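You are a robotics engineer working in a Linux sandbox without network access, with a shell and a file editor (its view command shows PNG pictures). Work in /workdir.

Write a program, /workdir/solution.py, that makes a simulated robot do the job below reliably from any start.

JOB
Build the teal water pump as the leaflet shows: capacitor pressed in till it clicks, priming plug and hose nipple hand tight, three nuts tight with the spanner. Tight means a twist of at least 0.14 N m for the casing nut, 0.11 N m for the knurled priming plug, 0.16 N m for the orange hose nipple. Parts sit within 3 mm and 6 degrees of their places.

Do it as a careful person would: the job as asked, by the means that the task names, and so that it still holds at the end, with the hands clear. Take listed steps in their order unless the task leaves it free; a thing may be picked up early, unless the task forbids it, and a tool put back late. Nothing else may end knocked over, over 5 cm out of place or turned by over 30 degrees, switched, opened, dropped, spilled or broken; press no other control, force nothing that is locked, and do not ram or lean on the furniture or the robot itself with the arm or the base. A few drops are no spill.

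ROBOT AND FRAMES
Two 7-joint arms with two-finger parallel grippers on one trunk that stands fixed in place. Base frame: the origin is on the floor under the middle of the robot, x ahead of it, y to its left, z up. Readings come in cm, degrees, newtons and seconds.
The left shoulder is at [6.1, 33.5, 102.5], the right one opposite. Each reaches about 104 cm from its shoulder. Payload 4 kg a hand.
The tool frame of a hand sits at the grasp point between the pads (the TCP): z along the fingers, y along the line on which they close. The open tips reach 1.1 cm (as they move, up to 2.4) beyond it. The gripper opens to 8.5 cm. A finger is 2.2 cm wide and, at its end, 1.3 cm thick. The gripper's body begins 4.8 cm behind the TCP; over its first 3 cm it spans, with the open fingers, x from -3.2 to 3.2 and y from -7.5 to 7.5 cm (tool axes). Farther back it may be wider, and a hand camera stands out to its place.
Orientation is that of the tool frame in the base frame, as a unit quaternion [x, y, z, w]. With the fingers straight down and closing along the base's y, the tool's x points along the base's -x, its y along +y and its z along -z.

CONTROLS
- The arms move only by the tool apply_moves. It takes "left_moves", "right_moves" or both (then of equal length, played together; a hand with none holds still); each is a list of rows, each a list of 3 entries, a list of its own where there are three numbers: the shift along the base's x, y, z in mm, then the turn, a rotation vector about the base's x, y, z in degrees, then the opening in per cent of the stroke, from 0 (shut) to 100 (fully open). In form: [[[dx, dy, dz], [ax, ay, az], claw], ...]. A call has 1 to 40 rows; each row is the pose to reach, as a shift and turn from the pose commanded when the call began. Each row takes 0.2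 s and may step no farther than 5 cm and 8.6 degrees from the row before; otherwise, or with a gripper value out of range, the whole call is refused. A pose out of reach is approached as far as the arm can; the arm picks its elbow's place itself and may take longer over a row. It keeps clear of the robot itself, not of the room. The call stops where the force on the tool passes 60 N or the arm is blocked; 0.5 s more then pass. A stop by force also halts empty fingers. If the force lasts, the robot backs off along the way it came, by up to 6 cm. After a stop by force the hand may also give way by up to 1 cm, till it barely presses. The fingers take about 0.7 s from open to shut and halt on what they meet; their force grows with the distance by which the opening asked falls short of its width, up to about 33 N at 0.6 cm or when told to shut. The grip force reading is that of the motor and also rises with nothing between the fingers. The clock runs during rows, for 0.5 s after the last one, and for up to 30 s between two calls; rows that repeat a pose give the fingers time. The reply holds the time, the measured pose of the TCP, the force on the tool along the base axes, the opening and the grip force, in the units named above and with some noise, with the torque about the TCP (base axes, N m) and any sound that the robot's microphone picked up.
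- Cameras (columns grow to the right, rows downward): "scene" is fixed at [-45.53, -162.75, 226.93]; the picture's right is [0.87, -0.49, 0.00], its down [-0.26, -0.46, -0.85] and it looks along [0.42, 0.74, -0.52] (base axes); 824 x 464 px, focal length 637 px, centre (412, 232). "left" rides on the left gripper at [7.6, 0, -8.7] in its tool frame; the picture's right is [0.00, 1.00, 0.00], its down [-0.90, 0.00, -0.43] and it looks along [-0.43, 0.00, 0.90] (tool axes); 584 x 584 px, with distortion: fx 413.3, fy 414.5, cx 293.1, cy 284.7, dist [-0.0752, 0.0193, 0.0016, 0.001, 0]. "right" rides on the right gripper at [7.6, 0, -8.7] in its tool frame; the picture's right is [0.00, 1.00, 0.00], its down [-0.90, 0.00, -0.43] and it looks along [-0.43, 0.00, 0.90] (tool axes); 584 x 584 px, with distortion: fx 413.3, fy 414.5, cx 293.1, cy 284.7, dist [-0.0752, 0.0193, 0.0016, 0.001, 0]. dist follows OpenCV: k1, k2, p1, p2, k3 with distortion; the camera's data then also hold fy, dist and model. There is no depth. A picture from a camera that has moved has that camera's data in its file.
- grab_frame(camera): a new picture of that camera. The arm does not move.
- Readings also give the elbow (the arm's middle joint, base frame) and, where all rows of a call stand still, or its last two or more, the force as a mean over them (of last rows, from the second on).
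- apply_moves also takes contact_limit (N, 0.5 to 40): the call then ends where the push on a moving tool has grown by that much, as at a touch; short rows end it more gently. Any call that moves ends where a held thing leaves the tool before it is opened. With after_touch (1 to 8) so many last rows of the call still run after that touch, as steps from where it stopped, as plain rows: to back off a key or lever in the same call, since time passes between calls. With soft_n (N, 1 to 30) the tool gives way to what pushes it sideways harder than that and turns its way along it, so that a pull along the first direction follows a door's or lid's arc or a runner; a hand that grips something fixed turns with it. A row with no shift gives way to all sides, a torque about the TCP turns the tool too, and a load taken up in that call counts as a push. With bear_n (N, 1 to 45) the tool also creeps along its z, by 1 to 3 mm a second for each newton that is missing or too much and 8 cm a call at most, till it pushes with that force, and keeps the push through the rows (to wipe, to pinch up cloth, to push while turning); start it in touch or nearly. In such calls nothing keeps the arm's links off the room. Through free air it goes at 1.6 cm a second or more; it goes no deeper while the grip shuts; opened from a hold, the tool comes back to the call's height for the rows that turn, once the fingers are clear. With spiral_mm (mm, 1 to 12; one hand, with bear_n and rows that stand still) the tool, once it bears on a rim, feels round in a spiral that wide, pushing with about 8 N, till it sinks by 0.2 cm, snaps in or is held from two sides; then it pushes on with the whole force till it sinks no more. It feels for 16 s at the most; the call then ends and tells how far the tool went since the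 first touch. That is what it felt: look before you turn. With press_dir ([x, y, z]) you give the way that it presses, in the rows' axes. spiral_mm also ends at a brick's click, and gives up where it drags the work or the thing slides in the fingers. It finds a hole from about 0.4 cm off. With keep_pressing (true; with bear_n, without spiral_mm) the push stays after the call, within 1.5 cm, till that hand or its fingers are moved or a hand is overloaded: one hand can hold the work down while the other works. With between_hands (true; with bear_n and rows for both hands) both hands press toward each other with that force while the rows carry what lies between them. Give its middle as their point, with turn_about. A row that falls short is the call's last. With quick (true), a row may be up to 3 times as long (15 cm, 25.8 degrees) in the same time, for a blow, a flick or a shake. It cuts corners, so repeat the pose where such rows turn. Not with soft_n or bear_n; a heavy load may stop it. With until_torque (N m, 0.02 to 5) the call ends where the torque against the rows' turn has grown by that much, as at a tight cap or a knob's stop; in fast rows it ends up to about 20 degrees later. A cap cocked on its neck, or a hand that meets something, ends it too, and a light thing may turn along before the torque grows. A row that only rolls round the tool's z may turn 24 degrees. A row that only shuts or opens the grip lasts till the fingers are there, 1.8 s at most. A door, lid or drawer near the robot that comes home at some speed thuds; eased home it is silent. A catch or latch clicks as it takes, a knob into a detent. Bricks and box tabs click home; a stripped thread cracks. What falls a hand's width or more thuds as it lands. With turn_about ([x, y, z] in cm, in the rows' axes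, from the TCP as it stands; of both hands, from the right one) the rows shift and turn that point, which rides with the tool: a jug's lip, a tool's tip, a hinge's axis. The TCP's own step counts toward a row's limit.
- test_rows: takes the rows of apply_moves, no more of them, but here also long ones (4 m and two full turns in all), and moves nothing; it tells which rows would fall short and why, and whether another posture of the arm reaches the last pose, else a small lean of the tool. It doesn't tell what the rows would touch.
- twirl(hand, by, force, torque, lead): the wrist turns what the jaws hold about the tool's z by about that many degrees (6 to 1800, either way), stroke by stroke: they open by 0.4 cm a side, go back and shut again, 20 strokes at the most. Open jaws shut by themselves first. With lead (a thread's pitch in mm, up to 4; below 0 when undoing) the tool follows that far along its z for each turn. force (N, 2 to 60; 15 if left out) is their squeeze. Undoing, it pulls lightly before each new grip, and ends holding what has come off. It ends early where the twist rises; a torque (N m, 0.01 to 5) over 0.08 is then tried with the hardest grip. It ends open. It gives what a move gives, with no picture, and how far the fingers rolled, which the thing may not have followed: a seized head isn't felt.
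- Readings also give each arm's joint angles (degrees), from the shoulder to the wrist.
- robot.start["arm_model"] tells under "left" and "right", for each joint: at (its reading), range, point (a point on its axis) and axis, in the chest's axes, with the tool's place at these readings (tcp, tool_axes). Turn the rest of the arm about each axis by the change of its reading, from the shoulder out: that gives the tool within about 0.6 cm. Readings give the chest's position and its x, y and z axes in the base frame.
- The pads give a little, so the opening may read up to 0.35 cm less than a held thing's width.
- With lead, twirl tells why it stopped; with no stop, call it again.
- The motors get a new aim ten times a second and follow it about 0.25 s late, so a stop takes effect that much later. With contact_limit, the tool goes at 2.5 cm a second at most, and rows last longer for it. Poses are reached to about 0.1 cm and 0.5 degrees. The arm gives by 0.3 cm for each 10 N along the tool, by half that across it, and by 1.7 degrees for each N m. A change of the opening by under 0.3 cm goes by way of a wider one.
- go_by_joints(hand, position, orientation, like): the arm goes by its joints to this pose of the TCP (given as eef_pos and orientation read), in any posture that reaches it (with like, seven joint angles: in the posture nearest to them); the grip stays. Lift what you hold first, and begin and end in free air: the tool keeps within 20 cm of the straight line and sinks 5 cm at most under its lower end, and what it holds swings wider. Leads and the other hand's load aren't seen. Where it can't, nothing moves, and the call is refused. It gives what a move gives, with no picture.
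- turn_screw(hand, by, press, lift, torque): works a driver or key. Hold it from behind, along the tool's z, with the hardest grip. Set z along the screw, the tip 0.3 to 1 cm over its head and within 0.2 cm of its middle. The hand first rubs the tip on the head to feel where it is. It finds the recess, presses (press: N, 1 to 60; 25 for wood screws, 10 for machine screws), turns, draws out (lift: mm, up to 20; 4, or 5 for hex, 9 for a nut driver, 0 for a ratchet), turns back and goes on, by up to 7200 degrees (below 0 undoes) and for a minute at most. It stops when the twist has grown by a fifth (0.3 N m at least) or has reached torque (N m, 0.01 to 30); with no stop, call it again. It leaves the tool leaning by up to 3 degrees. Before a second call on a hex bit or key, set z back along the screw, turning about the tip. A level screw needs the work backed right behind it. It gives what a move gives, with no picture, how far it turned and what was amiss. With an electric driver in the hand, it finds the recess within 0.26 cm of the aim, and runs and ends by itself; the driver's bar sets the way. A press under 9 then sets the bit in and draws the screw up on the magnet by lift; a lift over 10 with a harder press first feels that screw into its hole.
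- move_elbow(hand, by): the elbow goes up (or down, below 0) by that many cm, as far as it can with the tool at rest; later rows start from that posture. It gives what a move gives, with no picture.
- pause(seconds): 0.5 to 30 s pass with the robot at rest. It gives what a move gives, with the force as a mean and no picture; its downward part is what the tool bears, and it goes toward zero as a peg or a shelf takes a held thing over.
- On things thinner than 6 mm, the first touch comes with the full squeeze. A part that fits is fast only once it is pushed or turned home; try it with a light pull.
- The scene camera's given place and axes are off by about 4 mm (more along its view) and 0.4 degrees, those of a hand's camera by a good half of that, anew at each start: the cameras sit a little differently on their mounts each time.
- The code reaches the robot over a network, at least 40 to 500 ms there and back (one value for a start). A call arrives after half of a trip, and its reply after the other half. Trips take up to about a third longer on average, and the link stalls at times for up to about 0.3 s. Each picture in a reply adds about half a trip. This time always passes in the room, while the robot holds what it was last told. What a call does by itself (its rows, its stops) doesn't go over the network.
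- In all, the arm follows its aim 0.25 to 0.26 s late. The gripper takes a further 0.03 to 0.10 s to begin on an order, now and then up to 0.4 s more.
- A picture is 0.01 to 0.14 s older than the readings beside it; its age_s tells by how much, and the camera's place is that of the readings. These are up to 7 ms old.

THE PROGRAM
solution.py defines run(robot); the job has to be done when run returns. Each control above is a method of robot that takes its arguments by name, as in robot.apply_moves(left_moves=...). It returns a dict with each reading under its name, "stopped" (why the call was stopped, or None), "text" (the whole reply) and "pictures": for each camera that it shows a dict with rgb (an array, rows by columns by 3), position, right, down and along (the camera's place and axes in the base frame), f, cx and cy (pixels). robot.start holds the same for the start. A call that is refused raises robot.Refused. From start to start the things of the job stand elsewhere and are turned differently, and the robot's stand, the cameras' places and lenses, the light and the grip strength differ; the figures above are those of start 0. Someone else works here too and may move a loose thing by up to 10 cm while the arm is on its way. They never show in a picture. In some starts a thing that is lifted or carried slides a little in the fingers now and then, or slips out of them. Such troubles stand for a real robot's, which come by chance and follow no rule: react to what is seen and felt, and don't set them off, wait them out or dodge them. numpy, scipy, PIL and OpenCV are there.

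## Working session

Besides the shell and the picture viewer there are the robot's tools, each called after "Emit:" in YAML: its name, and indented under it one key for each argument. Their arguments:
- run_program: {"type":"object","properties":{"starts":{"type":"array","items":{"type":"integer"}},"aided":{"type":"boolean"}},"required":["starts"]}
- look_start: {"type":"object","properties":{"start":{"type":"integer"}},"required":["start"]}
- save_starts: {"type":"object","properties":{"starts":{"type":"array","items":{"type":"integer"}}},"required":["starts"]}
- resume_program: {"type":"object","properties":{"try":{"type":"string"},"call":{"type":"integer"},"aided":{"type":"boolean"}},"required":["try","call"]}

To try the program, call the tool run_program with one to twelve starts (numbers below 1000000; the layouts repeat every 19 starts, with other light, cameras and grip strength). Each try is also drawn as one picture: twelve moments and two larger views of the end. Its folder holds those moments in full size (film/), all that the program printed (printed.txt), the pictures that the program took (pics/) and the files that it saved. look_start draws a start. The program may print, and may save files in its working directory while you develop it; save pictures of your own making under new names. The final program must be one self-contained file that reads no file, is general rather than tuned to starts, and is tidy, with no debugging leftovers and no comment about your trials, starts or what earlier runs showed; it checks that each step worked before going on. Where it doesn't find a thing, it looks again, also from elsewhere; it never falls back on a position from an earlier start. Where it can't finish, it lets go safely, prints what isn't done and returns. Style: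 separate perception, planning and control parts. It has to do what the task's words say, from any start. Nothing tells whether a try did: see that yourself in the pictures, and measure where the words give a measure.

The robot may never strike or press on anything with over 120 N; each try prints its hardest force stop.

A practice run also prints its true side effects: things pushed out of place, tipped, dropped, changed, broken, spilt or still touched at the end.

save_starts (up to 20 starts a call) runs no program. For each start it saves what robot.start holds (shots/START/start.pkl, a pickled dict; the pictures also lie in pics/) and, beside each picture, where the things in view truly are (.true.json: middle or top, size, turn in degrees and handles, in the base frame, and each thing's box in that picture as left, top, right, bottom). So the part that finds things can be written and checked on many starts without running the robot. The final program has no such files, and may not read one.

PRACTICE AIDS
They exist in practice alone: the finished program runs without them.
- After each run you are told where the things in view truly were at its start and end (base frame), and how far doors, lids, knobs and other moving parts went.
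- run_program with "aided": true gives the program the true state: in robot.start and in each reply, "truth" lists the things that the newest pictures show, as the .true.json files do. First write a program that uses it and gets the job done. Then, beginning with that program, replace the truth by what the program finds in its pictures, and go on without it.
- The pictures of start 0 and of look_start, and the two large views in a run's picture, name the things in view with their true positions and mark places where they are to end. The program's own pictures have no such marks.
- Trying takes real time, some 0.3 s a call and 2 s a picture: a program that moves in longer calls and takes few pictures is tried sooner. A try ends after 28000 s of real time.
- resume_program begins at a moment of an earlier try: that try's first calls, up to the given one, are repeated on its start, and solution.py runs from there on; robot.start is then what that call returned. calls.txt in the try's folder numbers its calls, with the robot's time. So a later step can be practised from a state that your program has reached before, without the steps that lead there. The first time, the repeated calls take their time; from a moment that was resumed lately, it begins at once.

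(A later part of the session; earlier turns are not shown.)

```bash
cd /workdir; sed -n 330,625p dev/src/60_job.py; cat dev/hooks.py
```

```text
        arm.move(self.holding(above(seat.entry + 1.0)), pace=1.5)
        arm.settle(self.holding(above(seat.entry + 0.25)), 0.045, 4)
        arm.heard = ""
        if depth > seat.entry:
            return
        if self.foot_height() > depth + 1.2:
            arm.lower(self.foot_height() - depth - 0.7, 6, 0.2)
        for push in (lambda: arm.lower(self.foot_height() - depth + 0.6, 5, 0.08),
                     lambda: arm.lower(self.foot_height() - depth + 0.6, 10, 0.08), lambda: arm.feel(8)):
            push()
            if self.foot_height() < depth + seat.slack:
                return
        arm.move(self.holding(above(max(seat.entry + 1.0, self.foot_height()))), pace=0.8)
        raise Failed("it stops short of its seat")

    def in_place(self, seat):
        """Looks whether a part sits in its place."""
        view = self.overview()
        spin = 3 if seat.part.period else 0
        expected = self.pump @ frame(seat.foot)
        if seat.part.period:
            expected = best_yaw([view], seat.part.outline, expected, min(seat.part.period, 60))
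        pose, score = refine([view], seat.part.outline, expected, (0.3, 0.3, 0.5, 2, 2, spin), 0.005)
        if (score < seat.part.sure or gap(pose, expected) > 0.3 or pose[2, 3] > expected[2, 3] + 0.4
                or lean_of(pose) > 5):
            return False
        self.things.remove(self.thing(seat.part))
        self.height = max(self.height, seat.foot[2] + seat.part.height)
        self.look = seat.look or self.look
        return True

    def shaft_yaw(self):
        """The turn of the shaft's flat in the housing, seen against the black seal."""
        views = []
        for side in (3.2, -3.2):
            self.arm.travel(view_pose(place(self.pump, [0, side, SHAFT_TOP]), 14.5), self.bench + SHAFT_TOP + 2.5)
            views.append(self.arm.look())
        return wrap(shaft_flat(views, self.pump @ frame(ROTOR_SEAT.foot)) - yaw_of(self.pump))

    def stack(self, seat, station):
        """Puts one part of the stack into its place."""
        arm, part = self.arm, seat.part
        thing = self.thing(part)
        if thing.pose is None and part is not CAPACITOR and self.in_place(seat):
            return
        self.tow(station)
        if not self.carried:
            self.key = self.shaft_yaw() if part is IMPELLER else 0.0
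            self.fetch(thing, seat.grip, self.pump @ upright(seat.foot, self.key), seat.period)
        self.set_on(seat, self.key)
        if part is CAPACITOR:
            self.press_home()
        if 3 < abs(self.key) < 40:
            play = np.copysign(5.0, self.key)
            arm.orbit(self.pump[:3, 3], -self.key - play)
            arm.orbit(self.pump[:3, 3], play)
        self.part_with()
        self.release()
        self.height = max(self.height, seat.foot[2] + part.height)
        self.withdraw()
        if not self.in_place(seat):
            raise Failed("it is not seen in its place")

    def find_flat(self, thing):
        """Looks straight down the impeller's bore for its flat."""
        self.arm.travel(view_pose(thing.pose[:3, 3] + UP * 1.5, 15.5), self.clear())
        self.arm.grip(STROKE)
        view = self.spot(thing)
        thing.pose = with_flat_found(view, thing.pose)

    def press_home(self):
        """Presses the capacitor on until its catch is heard."""
        for force in (9, 13, 0):
            if "snap" in self.arm.heard or "click" in self.arm.heard:
                return
            if force:
                self.arm.lower(0.8, force, 0.05)
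        raise Failed("no click was heard")

    # ---------------------------------------------------------------- nuts

    def stud(self, angle, height=0.0):
        return place(self.pump, polar(STUD_CIRCLE, angle, height))

    def sight_stud(self, view, expected):
        """Corrects the pump's place by the end of one stud."""
        pose, score = refine([view], STUD_END, expected, (0.2, 0.2, 0, 0, 0, 0), 0.02)
        if score > 0.4:
            self.pump = shifted(self.pump, (pose - expected)[:3, 3])

    def nut_on(self, angle):
        """The axis of the nut that is seen on a stud, or None."""
        stud = frame(self.stud(angle, 14.0))
        found = detect([self.overview()], NUT, stud[2, 3], around(stud, 0.6), count=2, rise=0.4)
        return self.stud(angle) if found and found[0][1] > NUT.sure else None

    def fit_nut(self, angle):
        """Sets a nut on a stud and runs it down with the fingers until it just bears."""
        arm, thing = self.arm, self.thing(NUT)
        self.tow(SCREWING_PLACE)
        centre = self.nut_on(angle) if thing.pose is None else None
        if centre is None:
            if not self.carried:
                self.fetch(thing, NUT_SEATS[angle].grip)
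            self.set_on(NUT_SEATS[angle], angle + yaw_of(arm.pose @ thing.held) - yaw_of(arm.pose))
            centre = np.r_[(arm.pose @ thing.held)[:2, 3], self.bench]
            self.strokes = 0
            self.part_with()
        self.run_down(centre, nut_hand(centre, yaw_of(self.pump) + angle))
        self.things.remove(thing)
        self.withdraw()

    def run_down(self, centre, start):
        """Turns a nut down stroke by stroke: fast at first, then feeling for its seat."""
        arm = self.arm
        arm.grip(NUT_LOOSE + 0.3)
        if np.linalg.norm((start - arm.pose)[:3, 3]) > 2.0:
            arm.travel(raised(start, 2.5), self.clear(), [start, turned(start, -NUT_STROKE, centre)])
        if arm.move(start, pace=0.3, contact_limit=6):
            raise Failed("the fingers met something beside the nut")
        arm.grip(NUT_SHUT)
        limit = self.strokes + NUT_STROKES + 20
        while self.strokes < limit:
            if abs(arm.width - 1.35) > 0.3:
                raise Failed("it is not between the fingers")
            if self.strokes < NUT_STROKES - 10:
                if arm.follow((nut_stroke(start, centre) + nut_regrip(start, centre)) * 4, quick=True):
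                    raise Failed("the fingers met something beside the nut")
                self.strokes += 4
            elif self.turn_until_firm(start, centre):
                arm.grip(NUT_LOOSE + 0.3)
                return
            else:
                arm.follow(nut_regrip(start, centre), quick=True)
                self.strokes += 1
        raise Failed("it doesn't take the thread")

    def turn_until_firm(self, start, centre):
        """One stroke on a nut; tells whether it has met resistance, and again right after a fresh grip."""
        arm, done, spin = self.arm, 0.0, 7.6
        while done < NUT_STROKE - 2:
            if not arm.follow(nut_stroke(start, centre, done, 1 + int((NUT_STROKE - done) / spin)), until_torque=0.06):
                break
            before, done = done, -wrap(yaw_of(arm.pose) - yaw_of(start))
            if spin < 7 and done - before < 12:
                return True
            spin = 4.0
            arm.grip(NUT_LOOSE - 0.3)
            arm.grip(NUT_SHUT)
        return False

    def aim_ring(self, angle, first):
        """Brings the spanner's ring square over a nut, as early in the sweep as the nut's corners allow."""
        arm, thing = self.arm, self.carried
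        for count in range(7):
            view = arm.look()
            if count == 0:
                self.check_hold(view)
            sight = sight_ring(view, arm.pose @ thing.held, self.stud(angle, STUD_TOP))
            if sight is None:
                self.find_pump()
                raise Failed("the stud doesn't show through the ring")
            spanner, stud, corner = sight
            thing.held = inverse(view.tool) @ spanner
            self.pump = shifted(self.pump, stud - self.stud(angle, STUD_TOP))
            limit = first + np.copysign(1.5, wrap(yaw_of(spanner) - first + 30))
            askew = wrap(limit - (limit - corner) % 60 - yaw_of(spanner))
            miss = (stud - spanner[:3, 3]) * [1, 1, 0]
            if np.linalg.norm(miss) < 0.05 and abs(askew) < 1.5:
                return
            arm.orbit(spanner[:3, 3], askew)
            arm.step(0.8 * miss, hold=3)

    def ring_on(self, angle, first):
        """Lowers the spanner's ring round a nut, and tries anew if it lands on top."""
        arm = self.arm
        for _ in range(3):
            self.aim_ring(angle, first)
            free = arm.force[2]
            arm.step(-UP * (self.foot_height() - 14.4), pace=0.2, hold=3)
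            while arm.force[2] - free < 1.4:
                if self.foot_height() < NUT_FOOT + 0.2:
                    return
                arm.step(-UP * 0.15, hold=3)
            self.ring_off()
        raise Failed("the ring doesn't go on")

    def ring_off(self):
        self.arm.step(UP * (STUD_TOP + 0.3 - self.foot_height()), pace=0.4, hold=1)

    def pull(self, centre, last):
        """Turns the spanner in small steps; tells how far, and whether the nut holds the twist."""
        arm, total, twist = self.arm, 0.0, 0.0
        while twist < NUT_TWIST and wrap(yaw_of(arm.aim @ self.carried.held) - last) > 0:
            step = 3.0 if twist < 0.09 else 1.5
            arm.orbit(centre, -step, hold=3)
            total, twist = total + step, arm.twist(centre)
            if twist > NUT_TWIST:
                arm.wait()
                twist = (twist + arm.twist(centre)) / 2
        arm.orbit(centre, 1.0 + 8 * max(twist, 0.0))
        return total, twist >= NUT_TWIST

    def tighten(self, angle):
        """Turns a nut with the spanner until it is tight; tells how far it turned."""
        arm, thing = self.arm, self.thing(SPANNER)
        self.tow(SCREWING_PLACE)
        if self.carried and abs(thing.held[2, 0]) > 0.06:
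            self.put_back()
        if not self.carried:
            self.fetch(thing, SPANNER_GRIP)
        first, last = spanner_sweep(arm.kinematics, self.pump, angle)
        hovers = [self.holding(upright(self.stud(angle, STUD_TOP + 0.3), a)) for a in (first - 30, first, last)]
        arm.travel(hovers[0], self.clear(), hovers[1:])
        total = 0.0
        for _ in range(10):
            self.ring_on(angle, first)
            turn_made, tight = self.pull(self.stud(angle), last)
            total += turn_made
            self.ring_off()
            if tight:
                self.withdraw()
                return total
        raise Failed("it doesn't get tight")

    def tighten_all(self):
        """Goes round the nuts until the other two have stayed tight since the last one was drawn down."""
        turns = self.spanner_turns
        while len(turns) < 5 or (max(turns[-2:]) > SPANNER_PLAY and len(turns) < 12):
            turns.append(self.tighten(STUD_ANGLES[len(turns) % 3]))

    def stow_spanner(self):
        if not self.carried and self.thing(SPANNER).pose is None:
            self.fetch(self.thing(SPANNER), SPANNER_GRIP)
        if self.carried:
            self.put_back()

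    # ---------------------------------------------------------------- fittings

    def screw_in(self, seat):
        """Sets a fitting into its port and turns it hand tight."""
        arm, thing = self.arm, self.thing(seat.part)
        self.tow(SCREWING_PLACE)
        if not self.carried:
            self.fetch(thing, seat.grip)
        self.set_on(seat)
        self.part_with()
        self.height = max(self.height, seat.entry + seat.part.height)
        stops = 0
        for _ in range(5):
            arm.call("twirl", hand="left", by=1440, force=15, torque=seat.twist, lead=10 * FITTING_LEAD)
            arm.opening = arm.width
            stops = stops + 1 if "rose to the torque" in arm.reply["text"] else 0
            if stops == 2:
                break
        else:
            raise Failed("it doesn't get tight")
        self.withdraw()
        if not self.in_place(seat):
            raise Failed("it is not seen in its place")

    # ---------------------------------------------------------------- the whole

    def steps(self):
        yield "finding the parts", self.survey
        for seat in (CAPACITOR_SEAT, ROTOR_SEAT, BEARING_SEAT, SHIELD_SEAT, GASKET_SEAT, SEAL_SEAT, IMPELLER_SEAT):
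            yield f"fitting the {seat.part.name}", self.stack, seat, STACKING_PLACE
        yield "fitting the casing", self.stack, CASING_SEAT, SCREWING_PLACE
        for number, angle in enumerate(STUD_ANGLES, 1):
            yield f"running down nut {number}", self.fit_nut, angle
        yield "tightening the nuts", self.tighten_all
        yield "putting the spanner back", self.stow_spanner
        for seat in (PLUG_SEAT, NIPPLE_SEAT):
            yield f"screwing in the {seat.part.name}", self.screw_in, seat

    def park(self):
        """Sets down what is still held and takes the hand well clear."""
        if self.carried:
            self.put_back()
        self.arm.travel(frame(PARKING_PLACE + UP * self.bench, hand_axes(0)), self.clear())


def run(robot):
    job = Job(robot)
    steps = list(job.steps())
    try:
        while steps:
            job.attempt(*steps[0])
            del steps[0]
        print("The pump is built.")
    except Failed:
        print("Not done: " + "; ".join(label for label, *_ in steps))
    try:
        job.attempt("taking the hand away", job.park, tries=3)
    except Failed:
        print("The hand could not be taken away.")


# ---------------------------------------------------------------- dev hooks
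import pickle, time as _time, os as _os, traceback as _tb, sys as _sys, glob as _glob, builtins as _bi, io as _io
DEV = dict(n=0, k=0, t0=_time.time(), truth=None, T=[], job=None, stop=None)
def fmt(p): return f"({p[0,3]:.2f},{p[1,3]:.2f},{p[2,3]:.2f}) y{yaw_of(p):.1f} l{lean_of(p):.1f}"
def rel(t): return f"p{np.round(t[:3,3],2)} r{np.round(turn_between(np.eye(4),t),1)}"
_LOG=open('log.txt','w'); _SH=open('shots.pkl','wb')
def log(*a): _bi.print(*a,file=_LOG,flush=True)
def print(*a): _bi.print(*a); log('PRINT',*a)
say=print
def _tr(t): return f"{t['name'].split()[-1]} {t['centre']} y{t.get('yaw')} t{t.get('tilt')}".replace(', ',',')
class Spy:
    def __init__(s, robot): s.r = robot; s.start = robot.start; s.Refused = robot.Refused; s.seen={}
    def __getattr__(s, name):
        f = getattr(s.r, name)
        def g(**kw):
            try: r = f(**kw)
            except s.Refused as e:
                log('REFUSED',name,str(e)[:300]); raise
            DEV['n'] += 1
            if name == 'grab_frame':
                p = dict(r['pictures'][kw['camera']]); l = DEV['last']; tr=r.get('truth'); tr=tr['things'] if isinstance(tr,dict) else tr
                p.update(tcp=l['left_eef_pos'], quat=l['left_orientation'], width=l['left_width'], tag=str(DEV['n']), truth=tr, mount=DEV['job'].arm.mount)
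                p['png']=cv2.imencode('.jpg',p.pop('rgb'),[1,96])[1]
                pickle.dump(p,_SH); _SH.flush(); DEV['k']+=1
                new=[_tr(t) for t in tr or [] if _tr(t) not in s.seen]; s.seen.update({x:1 for x in new})
                log(f"#{DEV['n']} picture {DEV['k']-1}", 'T '+'; '.join(new) if new else '')
            elif 'left_eef_pos' in r:
                DEV['last'] = r
                extra = ' | '.join(l for l in r['text'].split('\n') if not l.startswith(('t:', 'left_', 'right_', 'chest', 'left joints', 'truth','stops so far','hardest')))
                if name=='pause' and not extra and _sys._getframe(3).f_code.co_name=='look': return r
                R = Rotation.from_quat(r['left_orientation']).as_matrix()
                o = {k: v for k, v in kw.items() if k not in ('left_moves', 'position', 'orientation', 'like', 'hand','seconds')}
                last=kw['left_moves'][-1] if 'left_moves' in kw else None
                cmd=f"[{len(kw['left_moves'])}] {np.round(last[0],1).tolist()} r{np.linalg.norm(last[1]):.1f} c{last[2]:.0f}" if last else ''
                log(f"#{DEV['n']} {name[:5]} {cmd} {o or ''} t{r['t']} -> {r['left_eef_pos']} y{bearing_of(R[:,0]):.1f} l{np.degrees(np.arccos(np.clip(-R[2,2],-1,1))):.1f} F{r['left_force']}{'M'+str(r['left_mean force']) if 'left_mean force' in r else ''} T{r['left_wrist_torque']} w{r['left_width']} g{r['left_grip_force']} e{r['left_elbow'][1]:.0f} {extra}".replace(', ',','))
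            return r
        return g
class _P(pickle.Pickler):
    def persistent_id(s,o): return next(k for k,v in globals().items() if v is o) if isinstance(o,Part) else None
class _U(pickle.Unpickler):
    def persistent_load(s,n): return globals()[n] if n.isupper() else next(v for v in globals().values() if isinstance(v,Part) and v.name==n)
    def find_class(s,m,n): return globals()[n] if n in ('Thing','Kinematics','Grip') else super().find_class(m,n)
def _plain(t): return None if t is None else dict(t.__dict__)
def checkpoint(job, index):
    a=job.arm; d={k:v for k,v in job.__dict__.items() if k not in ('arm','things','carried')}
    st=dict(job=d, things=[_plain(t) for t in job.things], carried=next((i for i,t in enumerate(job.things) if t is job.carried),None),
            arm={k:v for k,v in a.__dict__.items() if k not in ('robot','kinematics','reply','heard')}, kin=a.kinematics.__dict__, n=DEV['n'], index=index, t=DEV['last']['t'])
    _os.makedirs('ck',exist_ok=True); _P(open(f"ck/{DEV['n']:04d}.pkl",'wb')).dump(st)
def restore(robot):
    r=robot.start
    if 'left_eef_pos' not in r: r=robot.pause(seconds=0.5); DEV['n']+=1
    DEV['last']=r; best=[]
    for fn in _glob.glob('/workdir/runs/*/ck/*.pkl'):
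        try: st=_U(open(fn,'rb')).load()
        except Exception: continue
        best.append((np.linalg.norm(st['arm']['pose'][:3,3]-r['left_eef_pos'])+np.abs(st['arm']['angles']-r['left_joint angles']).max()/2+abs(st['t']-r['t'])/20,fn,st))
    d,fn,st=min(best,key=lambda b:b[0]); log('RESTORED',fn,round(d,2)); DEV['n']+=st['n']
    arm = Arm.__new__(Arm); arm.robot = robot; arm.kinematics = Kinematics.__new__(Kinematics); arm.kinematics.__dict__.update(st['kin'])
    arm.__dict__.update(st['arm']); arm.heard=''; arm.read(r)
    robot.start=dict(r,arm_model=dict(left=dict(at=[0]*7,range=[[0,1]]*7,point=np.ones((7,3)),axis=np.ones((7,3)),tcp=[0,0,0],tool_axes=np.eye(3))))
    job=_Job(robot); job.arm=arm; job.__dict__.update(st['job'])
    job.things=[Thing(**t) for t in st['things']]; job.carried=None if st['carried'] is None else job.things[st['carried']]
    return job, st['index']
def _logged(name, show):
    f=globals()[name]
    def g(*a,**k):
        r=f(*a,**k); c=_sys._getframe(1)
        if 'self' in c.f_locals or c.f_code.co_name in ('sight_ring','<listcomp>'):
            try: log('   ',c.f_code.co_name,name,show(r,*a))
            except Exception as e: log('logfail',e)
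        return r
    globals()[name]=g
_logged('refine',lambda r,v,o,p,*a:f"{fmt(r[0])} d{np.round((r[0]-p)[:3,3],2)} dy{wrap(yaw_of(r[0])-yaw_of(p)):.1f} s{r[1]:.2f}")
_logged('detect',lambda r,v,part,*a:part.name+' '+' | '.join(f"{fmt(p)} s{s:.2f}" for p,s in r[:2]))
_logged('in_hand',lambda r,v,part,h,*a:f"{part.name} {fmt(v.tool@r[0])} change {rel(inverse(h)@r[0])} s{r[1]:.2f}")
_logged('sight_ring',lambda r,*a:r and f"corner {r[2]:.1f} askew {wrap(r[2]-yaw_of(r[0]),60):.1f} miss {np.round(r[1]-r[0][:3,3],2)}")
_logged('with_flat_found',lambda r,*a:fmt(r))
_logged('choose_grasp',lambda r,*a:r)
_logged('spanner_sweep',lambda r,*a:np.round(r,1))
_logged('calibrate',lambda r,*a:rel(r))
def _method(cls,name,show):
    f=getattr(cls,name)
    def g(s,*a,**k):
        r=f(s,*a,**k); log('   ',name,show(r)); return r
    setattr(cls,name,g)
_method(Job,'foot_height',lambda r:f"{r:.2f}")
_method(Job,'shaft_yaw',lambda r:f"{r:.1f}")
_method(Job,'tighten',lambda r:f"TURNED {r:.1f} call {DEV['n']} real {_time.time()-DEV['t0']:.0f}")
_method(Job,'pull',lambda r:r)
_method(Job,'run_down',lambda r:f"STROKES {DEV['job'].strokes}")
_method(Arm,'twist',lambda r:f"{r:.3f}")
_Job=Job
class _Stop(BaseException): pass
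def _make(robot):
    if robot.start.get('t',1)<0.01: job,index=_Job(robot),0
    else: job,index=restore(robot)
    DEV['job']=job; steps=list(job.steps()); job.steps=lambda: steps[index:]
    attempt=job.attempt; labels=[s[0] for s in steps]
    def wrapped(label,*a,**k):
        if label in labels:
            i=labels.index(label); hide=[job.__dict__.pop(n) for n in ('steps','attempt')]
            checkpoint(job,i); job.steps,job.attempt=hide
            log(f"STEP {i} {label} call {DEV['n']} t{DEV['last']['t']} real {_time.time()-DEV['t0']:.0f} cpu {_time.process_time():.0f}")
            if DEV['stop'] is not None and i>=DEV['stop']: raise _Stop()
        return attempt(label,*a,**k)
    job.attempt=wrapped
    return job
_run=run
def run(robot):
    global Job
    spy = Spy(robot); DEV['last'] = robot.start; Job=_make
    try: (DEV.get('body') or _run)(spy)
    except _Stop: pass
    except Exception: say(_tb.format_exc())
    finally: import resource; say('rss',resource.getrusage(0).ru_maxrss>>10,'real', round(_time.time()-DEV['t0']), 'calls', DEV['n'], 't', DEV['last']['t'], 'cpu', round(_time.process_time()))
```

```bash
cd /workdir; cat dev/lg.sh dev/sh.py dev/pt.py dev/ed.py; for s in 0 8 11 14 7; do echo "== $s"; grep -E "STEP|TURNED|STROKES|PRINT" runs/027_start$s/log.txt | cut -c1-110; done
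```

```text
#!/bin/bash
# lg.sh RUN[_startK] [from] [to] [width]
d=$(ls -d /workdir/runs/$(printf '%s' "$1")* | head -1); echo $d
sed -n "/${2:-.}/,/${3:-NEVER}/p" $d/log.txt | sed 's/stopped in row/row/g; s/(left hand)//g; s/the commanded pose is now the measured one/CMD=MEAS/g; s/contact_limit/cl/; s/the commanded pose now lies on the row.s line/CMD=LINE/' | cut -c1-${4:-260}
import pickle,sys,cv2,numpy as np,glob
sys.path.insert(0,'/workdir/dev')
from mont import mont
def load(run,fn='shots.pkl'):
    f=open(sorted(glob.glob(f'/workdir/runs/{run}') or glob.glob(f'/workdir/runs/{run}_*'))[0]+'/'+fn,'rb'); S=[]
    while True:
        try: o=pickle.load(f)
        except Exception: break
        S+= o if isinstance(o,list) else [o]
    for p in S:
        if 'png' in p: p['rgb']=cv2.imdecode(p['png'],1)
    return S
if __name__=='__main__':
    S=load(sys.argv[1]); cols=int(sys.argv[2]); sc=float(sys.argv[3])
    idx=[int(i) for i in sys.argv[4].split(',')] if len(sys.argv)>4 else range(len(S))
    crop=[int(i) for i in sys.argv[5].split(',')] if len(sys.argv)>5 else None
    ims=[]
    for i in idx:
        im=cv2.cvtColor(S[i]['rgb'],cv2.COLOR_RGB2BGR).copy()
        if crop: im=im[crop[1]:crop[3],crop[0]:crop[2]].copy()
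        cv2.putText(im,f"{i} {S[i]['tag']}",(3,14),0,0.5,(0,255,255),1); ims.append(im)
    mont(ims,cols=cols,scale=sc,rot=False)
# load the program's modules for offline use
import glob,sys,pickle,time
sys.path.insert(0,'/workdir/dev')
from mont import mont
from sh import load
exec(''.join(open(f).read() for f in sorted(glob.glob('/workdir/dev/src/*.py'))))
def mkview(p,mount=None):
    mount=p.get('mount',np.eye(4)) if mount is None else mount
    v=View(p,frame(p['tcp'],Rotation.from_quat(p['quat']).as_matrix()),p['width'],mount); v.tag=p.get('tag'); v.truth=p.get('truth'); return v
def overlay(v,items,scale=2,crop=None,mask=False):
    im=cv2.cvtColor(v.rgb,cv2.COLOR_RGB2BGR).copy()
    if mask: im[cv2.morphologyEx(v.clear,cv2.MORPH_GRADIENT,np.ones((2,2)))>0]=(255,0,255)
    im=cv2.resize(im,None,fx=scale,fy=scale,interpolation=cv2.INTER_CUBIC); allp=[]
    for o,pose in items:
        P,_=o.seen_from(place(inverse(pose),v.eye)); uv=(v.project(place(pose,P))+.5)*scale-.5; allp.append(uv)
        for u in uv: cv2.circle(im,tuple(np.round(u*4).astype(int)),4,(0,255,0),-1,cv2.LINE_AA,2)
    if crop:
        c=(np.vstack(allp).min(0)+np.vstack(allp).max(0))/2; im=cv2.getRectSubPix(im,(crop,crop),(float(int(c[0])),float(int(c[1]))))
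    return im
def fmt(p): return f"({p[0,3]:.2f},{p[1,3]:.2f},{p[2,3]:.2f}) yaw {yaw_of(p):.1f} lean {lean_of(p):.1f}"
NAMES={'teal pump housing':HOUSING,'pump rotor':ROTOR,'pump bearing':BEARING,'end shield':SHIELD,'red gasket':GASKET,'shaft seal':SEAL,'brass impeller':IMPELLER,'teal pump casing':CASING,'pump capacitor':CAPACITOR,'casing nut':NUT,'knurled priming plug':PLUG,'orange hose nipple':NIPPLE,'spanner':SPANNER}
OFF={'teal pump housing':(1.5,0),'end shield':(-0.95,0),'teal pump casing':(-0.8,0.95)}
def true_poses(v):
    out=[]
    for t in v.truth or []:
        p=NAMES.get(t['name'])
        if p is None or t.get('tilt',0)>4: continue
        yaw=t.get('yaw',-90)+90; c=np.array(t['centre'],float); o=OFF.get(t['name'],(0,0))
        if p is SPANNER: yaw-=90; o=(-7.65,0)
        out.append((p,upright(c+turn(UP,yaw)@[*o,0]-UP*(t['centre'][2]-t['foot_top_z'][0]),yaw)))
    return out
H='dev/src/10_head.py'; M='dev/src/20_parts.py'; V='dev/src/30_percept.py'; P='dev/src/40_plan.py'; A='dev/src/50_arm.py'; J='dev/src/60_job.py'
def sub(fn,a,b,n=1):
    s=open(fn).read(); assert s.count(a)>=1,(fn,a)
    if n: assert s.count(a)==n,(fn,a,s.count(a))
    open(fn,'w').write(s.replace(a,b))
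def block(fn,start,end,new):
    """replace from the line holding start up to (not including) end"""
    s=open(fn).read(); assert s.count(start)==1,(start,s.count(start)); i=s.index(start); j=s.index(end,i+len(start)) if end else len(s)
    open(fn,'w').write(s[:i]+new+s[j:])
== 0
STEP 0 finding the parts call 0 t0.0 real 0 cpu 1
STEP 1 fitting the capacitor call 26 t51.6 real 194 cpu 37
STEP 2 fitting the rotor call 71 t150.1 real 254 cpu 41
STEP 3 fitting the bearing call 101 t202.1 real 293 cpu 44
STEP 4 fitting the end shield call 132 t252.9 real 329 cpu 47
STEP 5 fitting the gasket call 164 t310.9 real 376 cpu 53
STEP 6 fitting the shaft seal call 192 t359.3 real 412 cpu 55
PRINT fitting the shaft seal: it was not where it had been
STEP 7 fitting the impeller call 242 t436.2 real 478 cpu 59
STEP 8 fitting the casing call 285 t503.2 real 538 cpu 63
STEP 9 running down nut 1 call 357 t646.4 real 693 cpu 72
    run_down STROKES 38
STEP 10 running down nut 2 call 417 t834.8 real 938 cpu 76
    run_down STROKES 33
STEP 11 running down nut 3 call 471 t1008.3 real 1208 cpu 80
    run_down STROKES 35
STEP 12 tightening the nuts call 531 t1177.5 real 1533 cpu 83
    tighten TURNED 6.0 call 565 real 1605
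    tighten TURNED 280.5 call 832 real 2558
PRINT tightening the nuts: the ring doesn't go on
    tighten TURNED 60.0 call 994 real 2847
PRINT tightening the nuts: the pump is not to be found
    tighten TURNED 4.5 call 1076 real 2964
    tighten TURNED 7.5 call 1097 real 3010
STEP 13 putting the spanner back call 1097 t1931.5 real 3010 cpu 113
STEP 14 screwing in the priming plug call 1106 t1958.8 real 3025 cpu 113
STEP 15 screwing in the hose nipple call 1141 t2120.2 real 3171 cpu 115
PRINT The pump is built.
PRINT rss 389 real 3323 calls 1177 t 2294.4 cpu 117
== 8
STEP 0 finding the parts call 0 t0.0 real 0 cpu 1
STEP 1 fitting the capacitor call 26 t58.4 real 186 cpu 34
STEP 2 fitting the rotor call 75 t175.5 real 259 cpu 38
STEP 3 fitting the bearing call 106 t236.0 real 300 cpu 41
STEP 4 fitting the end shield call 140 t300.6 real 343 cpu 44
STEP 5 fitting the gasket call 172 t366.5 real 399 cpu 49
STEP 6 fitting the shaft seal call 205 t430.6 real 445 cpu 52
STEP 7 fitting the impeller call 237 t488.5 real 493 cpu 54
STEP 8 fitting the casing call 282 t569.0 real 564 cpu 58
STEP 9 running down nut 1 call 341 t701.5 real 704 cpu 65
    run_down STROKES 37
STEP 10 running down nut 2 call 398 t902.2 real 979 cpu 69
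    run_down STROKES 36
STEP 11 running down nut 3 call 455 t1097.5 real 1282 cpu 73
    run_down STROKES 37
STEP 12 tightening the nuts call 517 t1289.1 real 1550 cpu 77
    tighten TURNED 34.5 call 596 real 1698
    tighten TURNED 94.5 call 697 real 1989
    tighten TURNED 66.0 call 807 real 2239
    tighten TURNED 6.0 call 863 real 2323
    tighten TURNED 7.5 call 902 real 2395
STEP 13 putting the spanner back call 902 t1897.7 real 2395 cpu 95
STEP 14 screwing in the priming plug call 911 t1926.6 real 2413 cpu 96
STEP 15 screwing in the hose nipple call 946 t2096.0 real 2590 cpu 98
PRINT The pump is built.
PRINT rss 389 real 2760 calls 984 t 2280.8 cpu 100
== 11
STEP 0 finding the parts call 0 t0.0 real 0 cpu 1
STEP 1 fitting the capacitor call 26 t53.8 real 168 cpu 34
STEP 2 fitting the rotor call 71 t154.9 real 229 cpu 38
STEP 3 fitting the bearing call 102 t210.7 real 268 cpu 41
STEP 4 fitting the end shield call 134 t265.6 real 308 cpu 44
PRINT fitting the end shield: it slipped out of the fingers
STEP 5 fitting the gasket call 191 t367.3 real 392 cpu 54
STEP 6 fitting the shaft seal call 218 t415.9 real 432 cpu 56
STEP 7 fitting the impeller call 247 t462.5 real 476 cpu 58
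STEP 8 fitting the casing call 292 t534.5 real 539 cpu 62
STEP 9 running down nut 1 call 348 t645.4 real 659 cpu 69
    run_down STROKES 37
STEP 10 running down nut 2 call 405 t836.1 real 907 cpu 73
    run_down STROKES 35
STEP 11 running down nut 3 call 464 t1023.9 real 1201 cpu 77
    run_down STROKES 35
STEP 12 tightening the nuts call 522 t1194.1 real 1489 cpu 80
    tighten TURNED 9.0 call 571 real 1574
    tighten TURNED 114.0 call 697 real 1995
PRINT tightening the nuts: the pump is not to be found
PRINT tightening the nuts: the pump is not to be found
    tighten TURNED 7.5 call 868 real 2360
    tighten TURNED 6.0 call 893 real 2409
    tighten TURNED 9.0 call 930 real 2477
STEP 13 putting the spanner back call 930 t1778.1 real 2477 cpu 102
STEP 14 screwing in the priming plug call 940 t1806.0 real 2498 cpu 103
STEP 15 screwing in the hose nipple call 975 t1967.5 real 2656 cpu 105
PRINT The pump is built.
PRINT rss 389 real 2815 calls 1007 t 2133.9 cpu 108
== 14
STEP 0 finding the parts call 0 t0.0 real 0 cpu 1
STEP 1 fitting the capacitor call 26 t56.5 real 185 cpu 36
STEP 2 fitting the rotor call 74 t167.1 real 249 cpu 40
STEP 3 fitting the bearing call 103 t222.9 real 290 cpu 43
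STEP 4 fitting the end shield call 135 t280.3 real 333 cpu 47
STEP 5 fitting the gasket call 166 t342.8 real 385 cpu 52
STEP 6 fitting the shaft seal call 195 t398.1 real 430 cpu 54
STEP 7 fitting the impeller call 228 t456.1 real 485 cpu 56
STEP 8 fitting the casing call 274 t534.6 real 551 cpu 61
STEP 9 running down nut 1 call 332 t661.0 real 687 cpu 68
    run_down STROKES 37
STEP 10 running down nut 2 call 394 t859.4 real 972 cpu 72
    run_down STROKES 32
STEP 11 running down nut 3 call 443 t1032.9 real 1249 cpu 75
    run_down STROKES 35
STEP 12 tightening the nuts call 503 t1212.3 real 1541 cpu 79
    tighten TURNED 4.5 call 537 real 1642
    tighten TURNED 255.0 call 797 real 2614
PRINT tightening the nuts: the ring doesn't go on
    tighten TURNED 145.5 call 1037 real 3049
    tighten TURNED 9.0 call 1074 real 3104
    tighten TURNED 3.0 call 1098 real 3146
STEP 13 putting the spanner back call 1098 t2059.6 real 3146 cpu 109
STEP 14 screwing in the priming plug call 1108 t2089.6 real 3163 cpu 109
PRINT screwing in the priming plug: it slipped out of the fingers
STEP 15 screwing in the hose nipple call 1159 t2286.1 real 3338 cpu 112
PRINT The pump is built.
PRINT rss 385 real 3519 calls 1192 t 2461.8 cpu 114
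== 7
STEP 0 finding the parts call 0 t0.0 real 0 cpu 1
STEP 1 fitting the capacitor call 26 t55.1 real 198 cpu 35
STEP 2 fitting the rotor call 73 t162.6 real 262 cpu 39
STEP 3 fitting the bearing call 103 t217.4 real 302 cpu 42
STEP 4 fitting the end shield call 134 t273.0 real 344 cpu 46
STEP 5 fitting the gasket call 165 t333.3 real 394 cpu 51
STEP 6 fitting the shaft seal call 193 t385.8 real 438 cpu 53
STEP 7 fitting the impeller call 225 t439.6 real 486 cpu 56
STEP 8 fitting the casing call 271 t517.4 real 557 cpu 60
STEP 9 running down nut 1 call 341 t667.0 real 709 cpu 69
    run_down STROKES 37
STEP 10 running down nut 2 call 403 t862.8 real 963 cpu 73
    run_down STROKES 35
STEP 11 running down nut 3 call 461 t1054.1 real 1259 cpu 77
    run_down STROKES 35
STEP 12 tightening the nuts call 521 t1226.4 real 1559 cpu 80
    tighten TURNED 7.5 call 557 real 1636
    tighten TURNED 81.0 call 665 real 1941
    tighten TURNED 72.0 call 757 real 2174
    tighten TURNED 6.0 call 782 real 2219
    tighten TURNED 6.0 call 811 real 2267
STEP 13 putting the spanner back call 811 t1650.8 real 2267 cpu 94
STEP 14 screwing in the priming plug call 822 t1681.5 real 2287 cpu 95
PRINT screwing in the priming plug: it doesn't get tight
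PRINT screwing in the priming plug: it doesn't get tight
PRINT screwing in the priming plug: the hand met something on its way
PRINT screwing in the priming plug: the hand met something on its way
PRINT screwing in the priming plug: the hand met something on its way
PRINT screwing in the priming plug: the hand met something on its way
PRINT screwing in the priming plug: the hand met something on its way
PRINT Not done: screwing in the priming plug; screwing in the hose nipple
PRINT rss 388 real 2815 calls 931 t 2247.2 cpu 113
```

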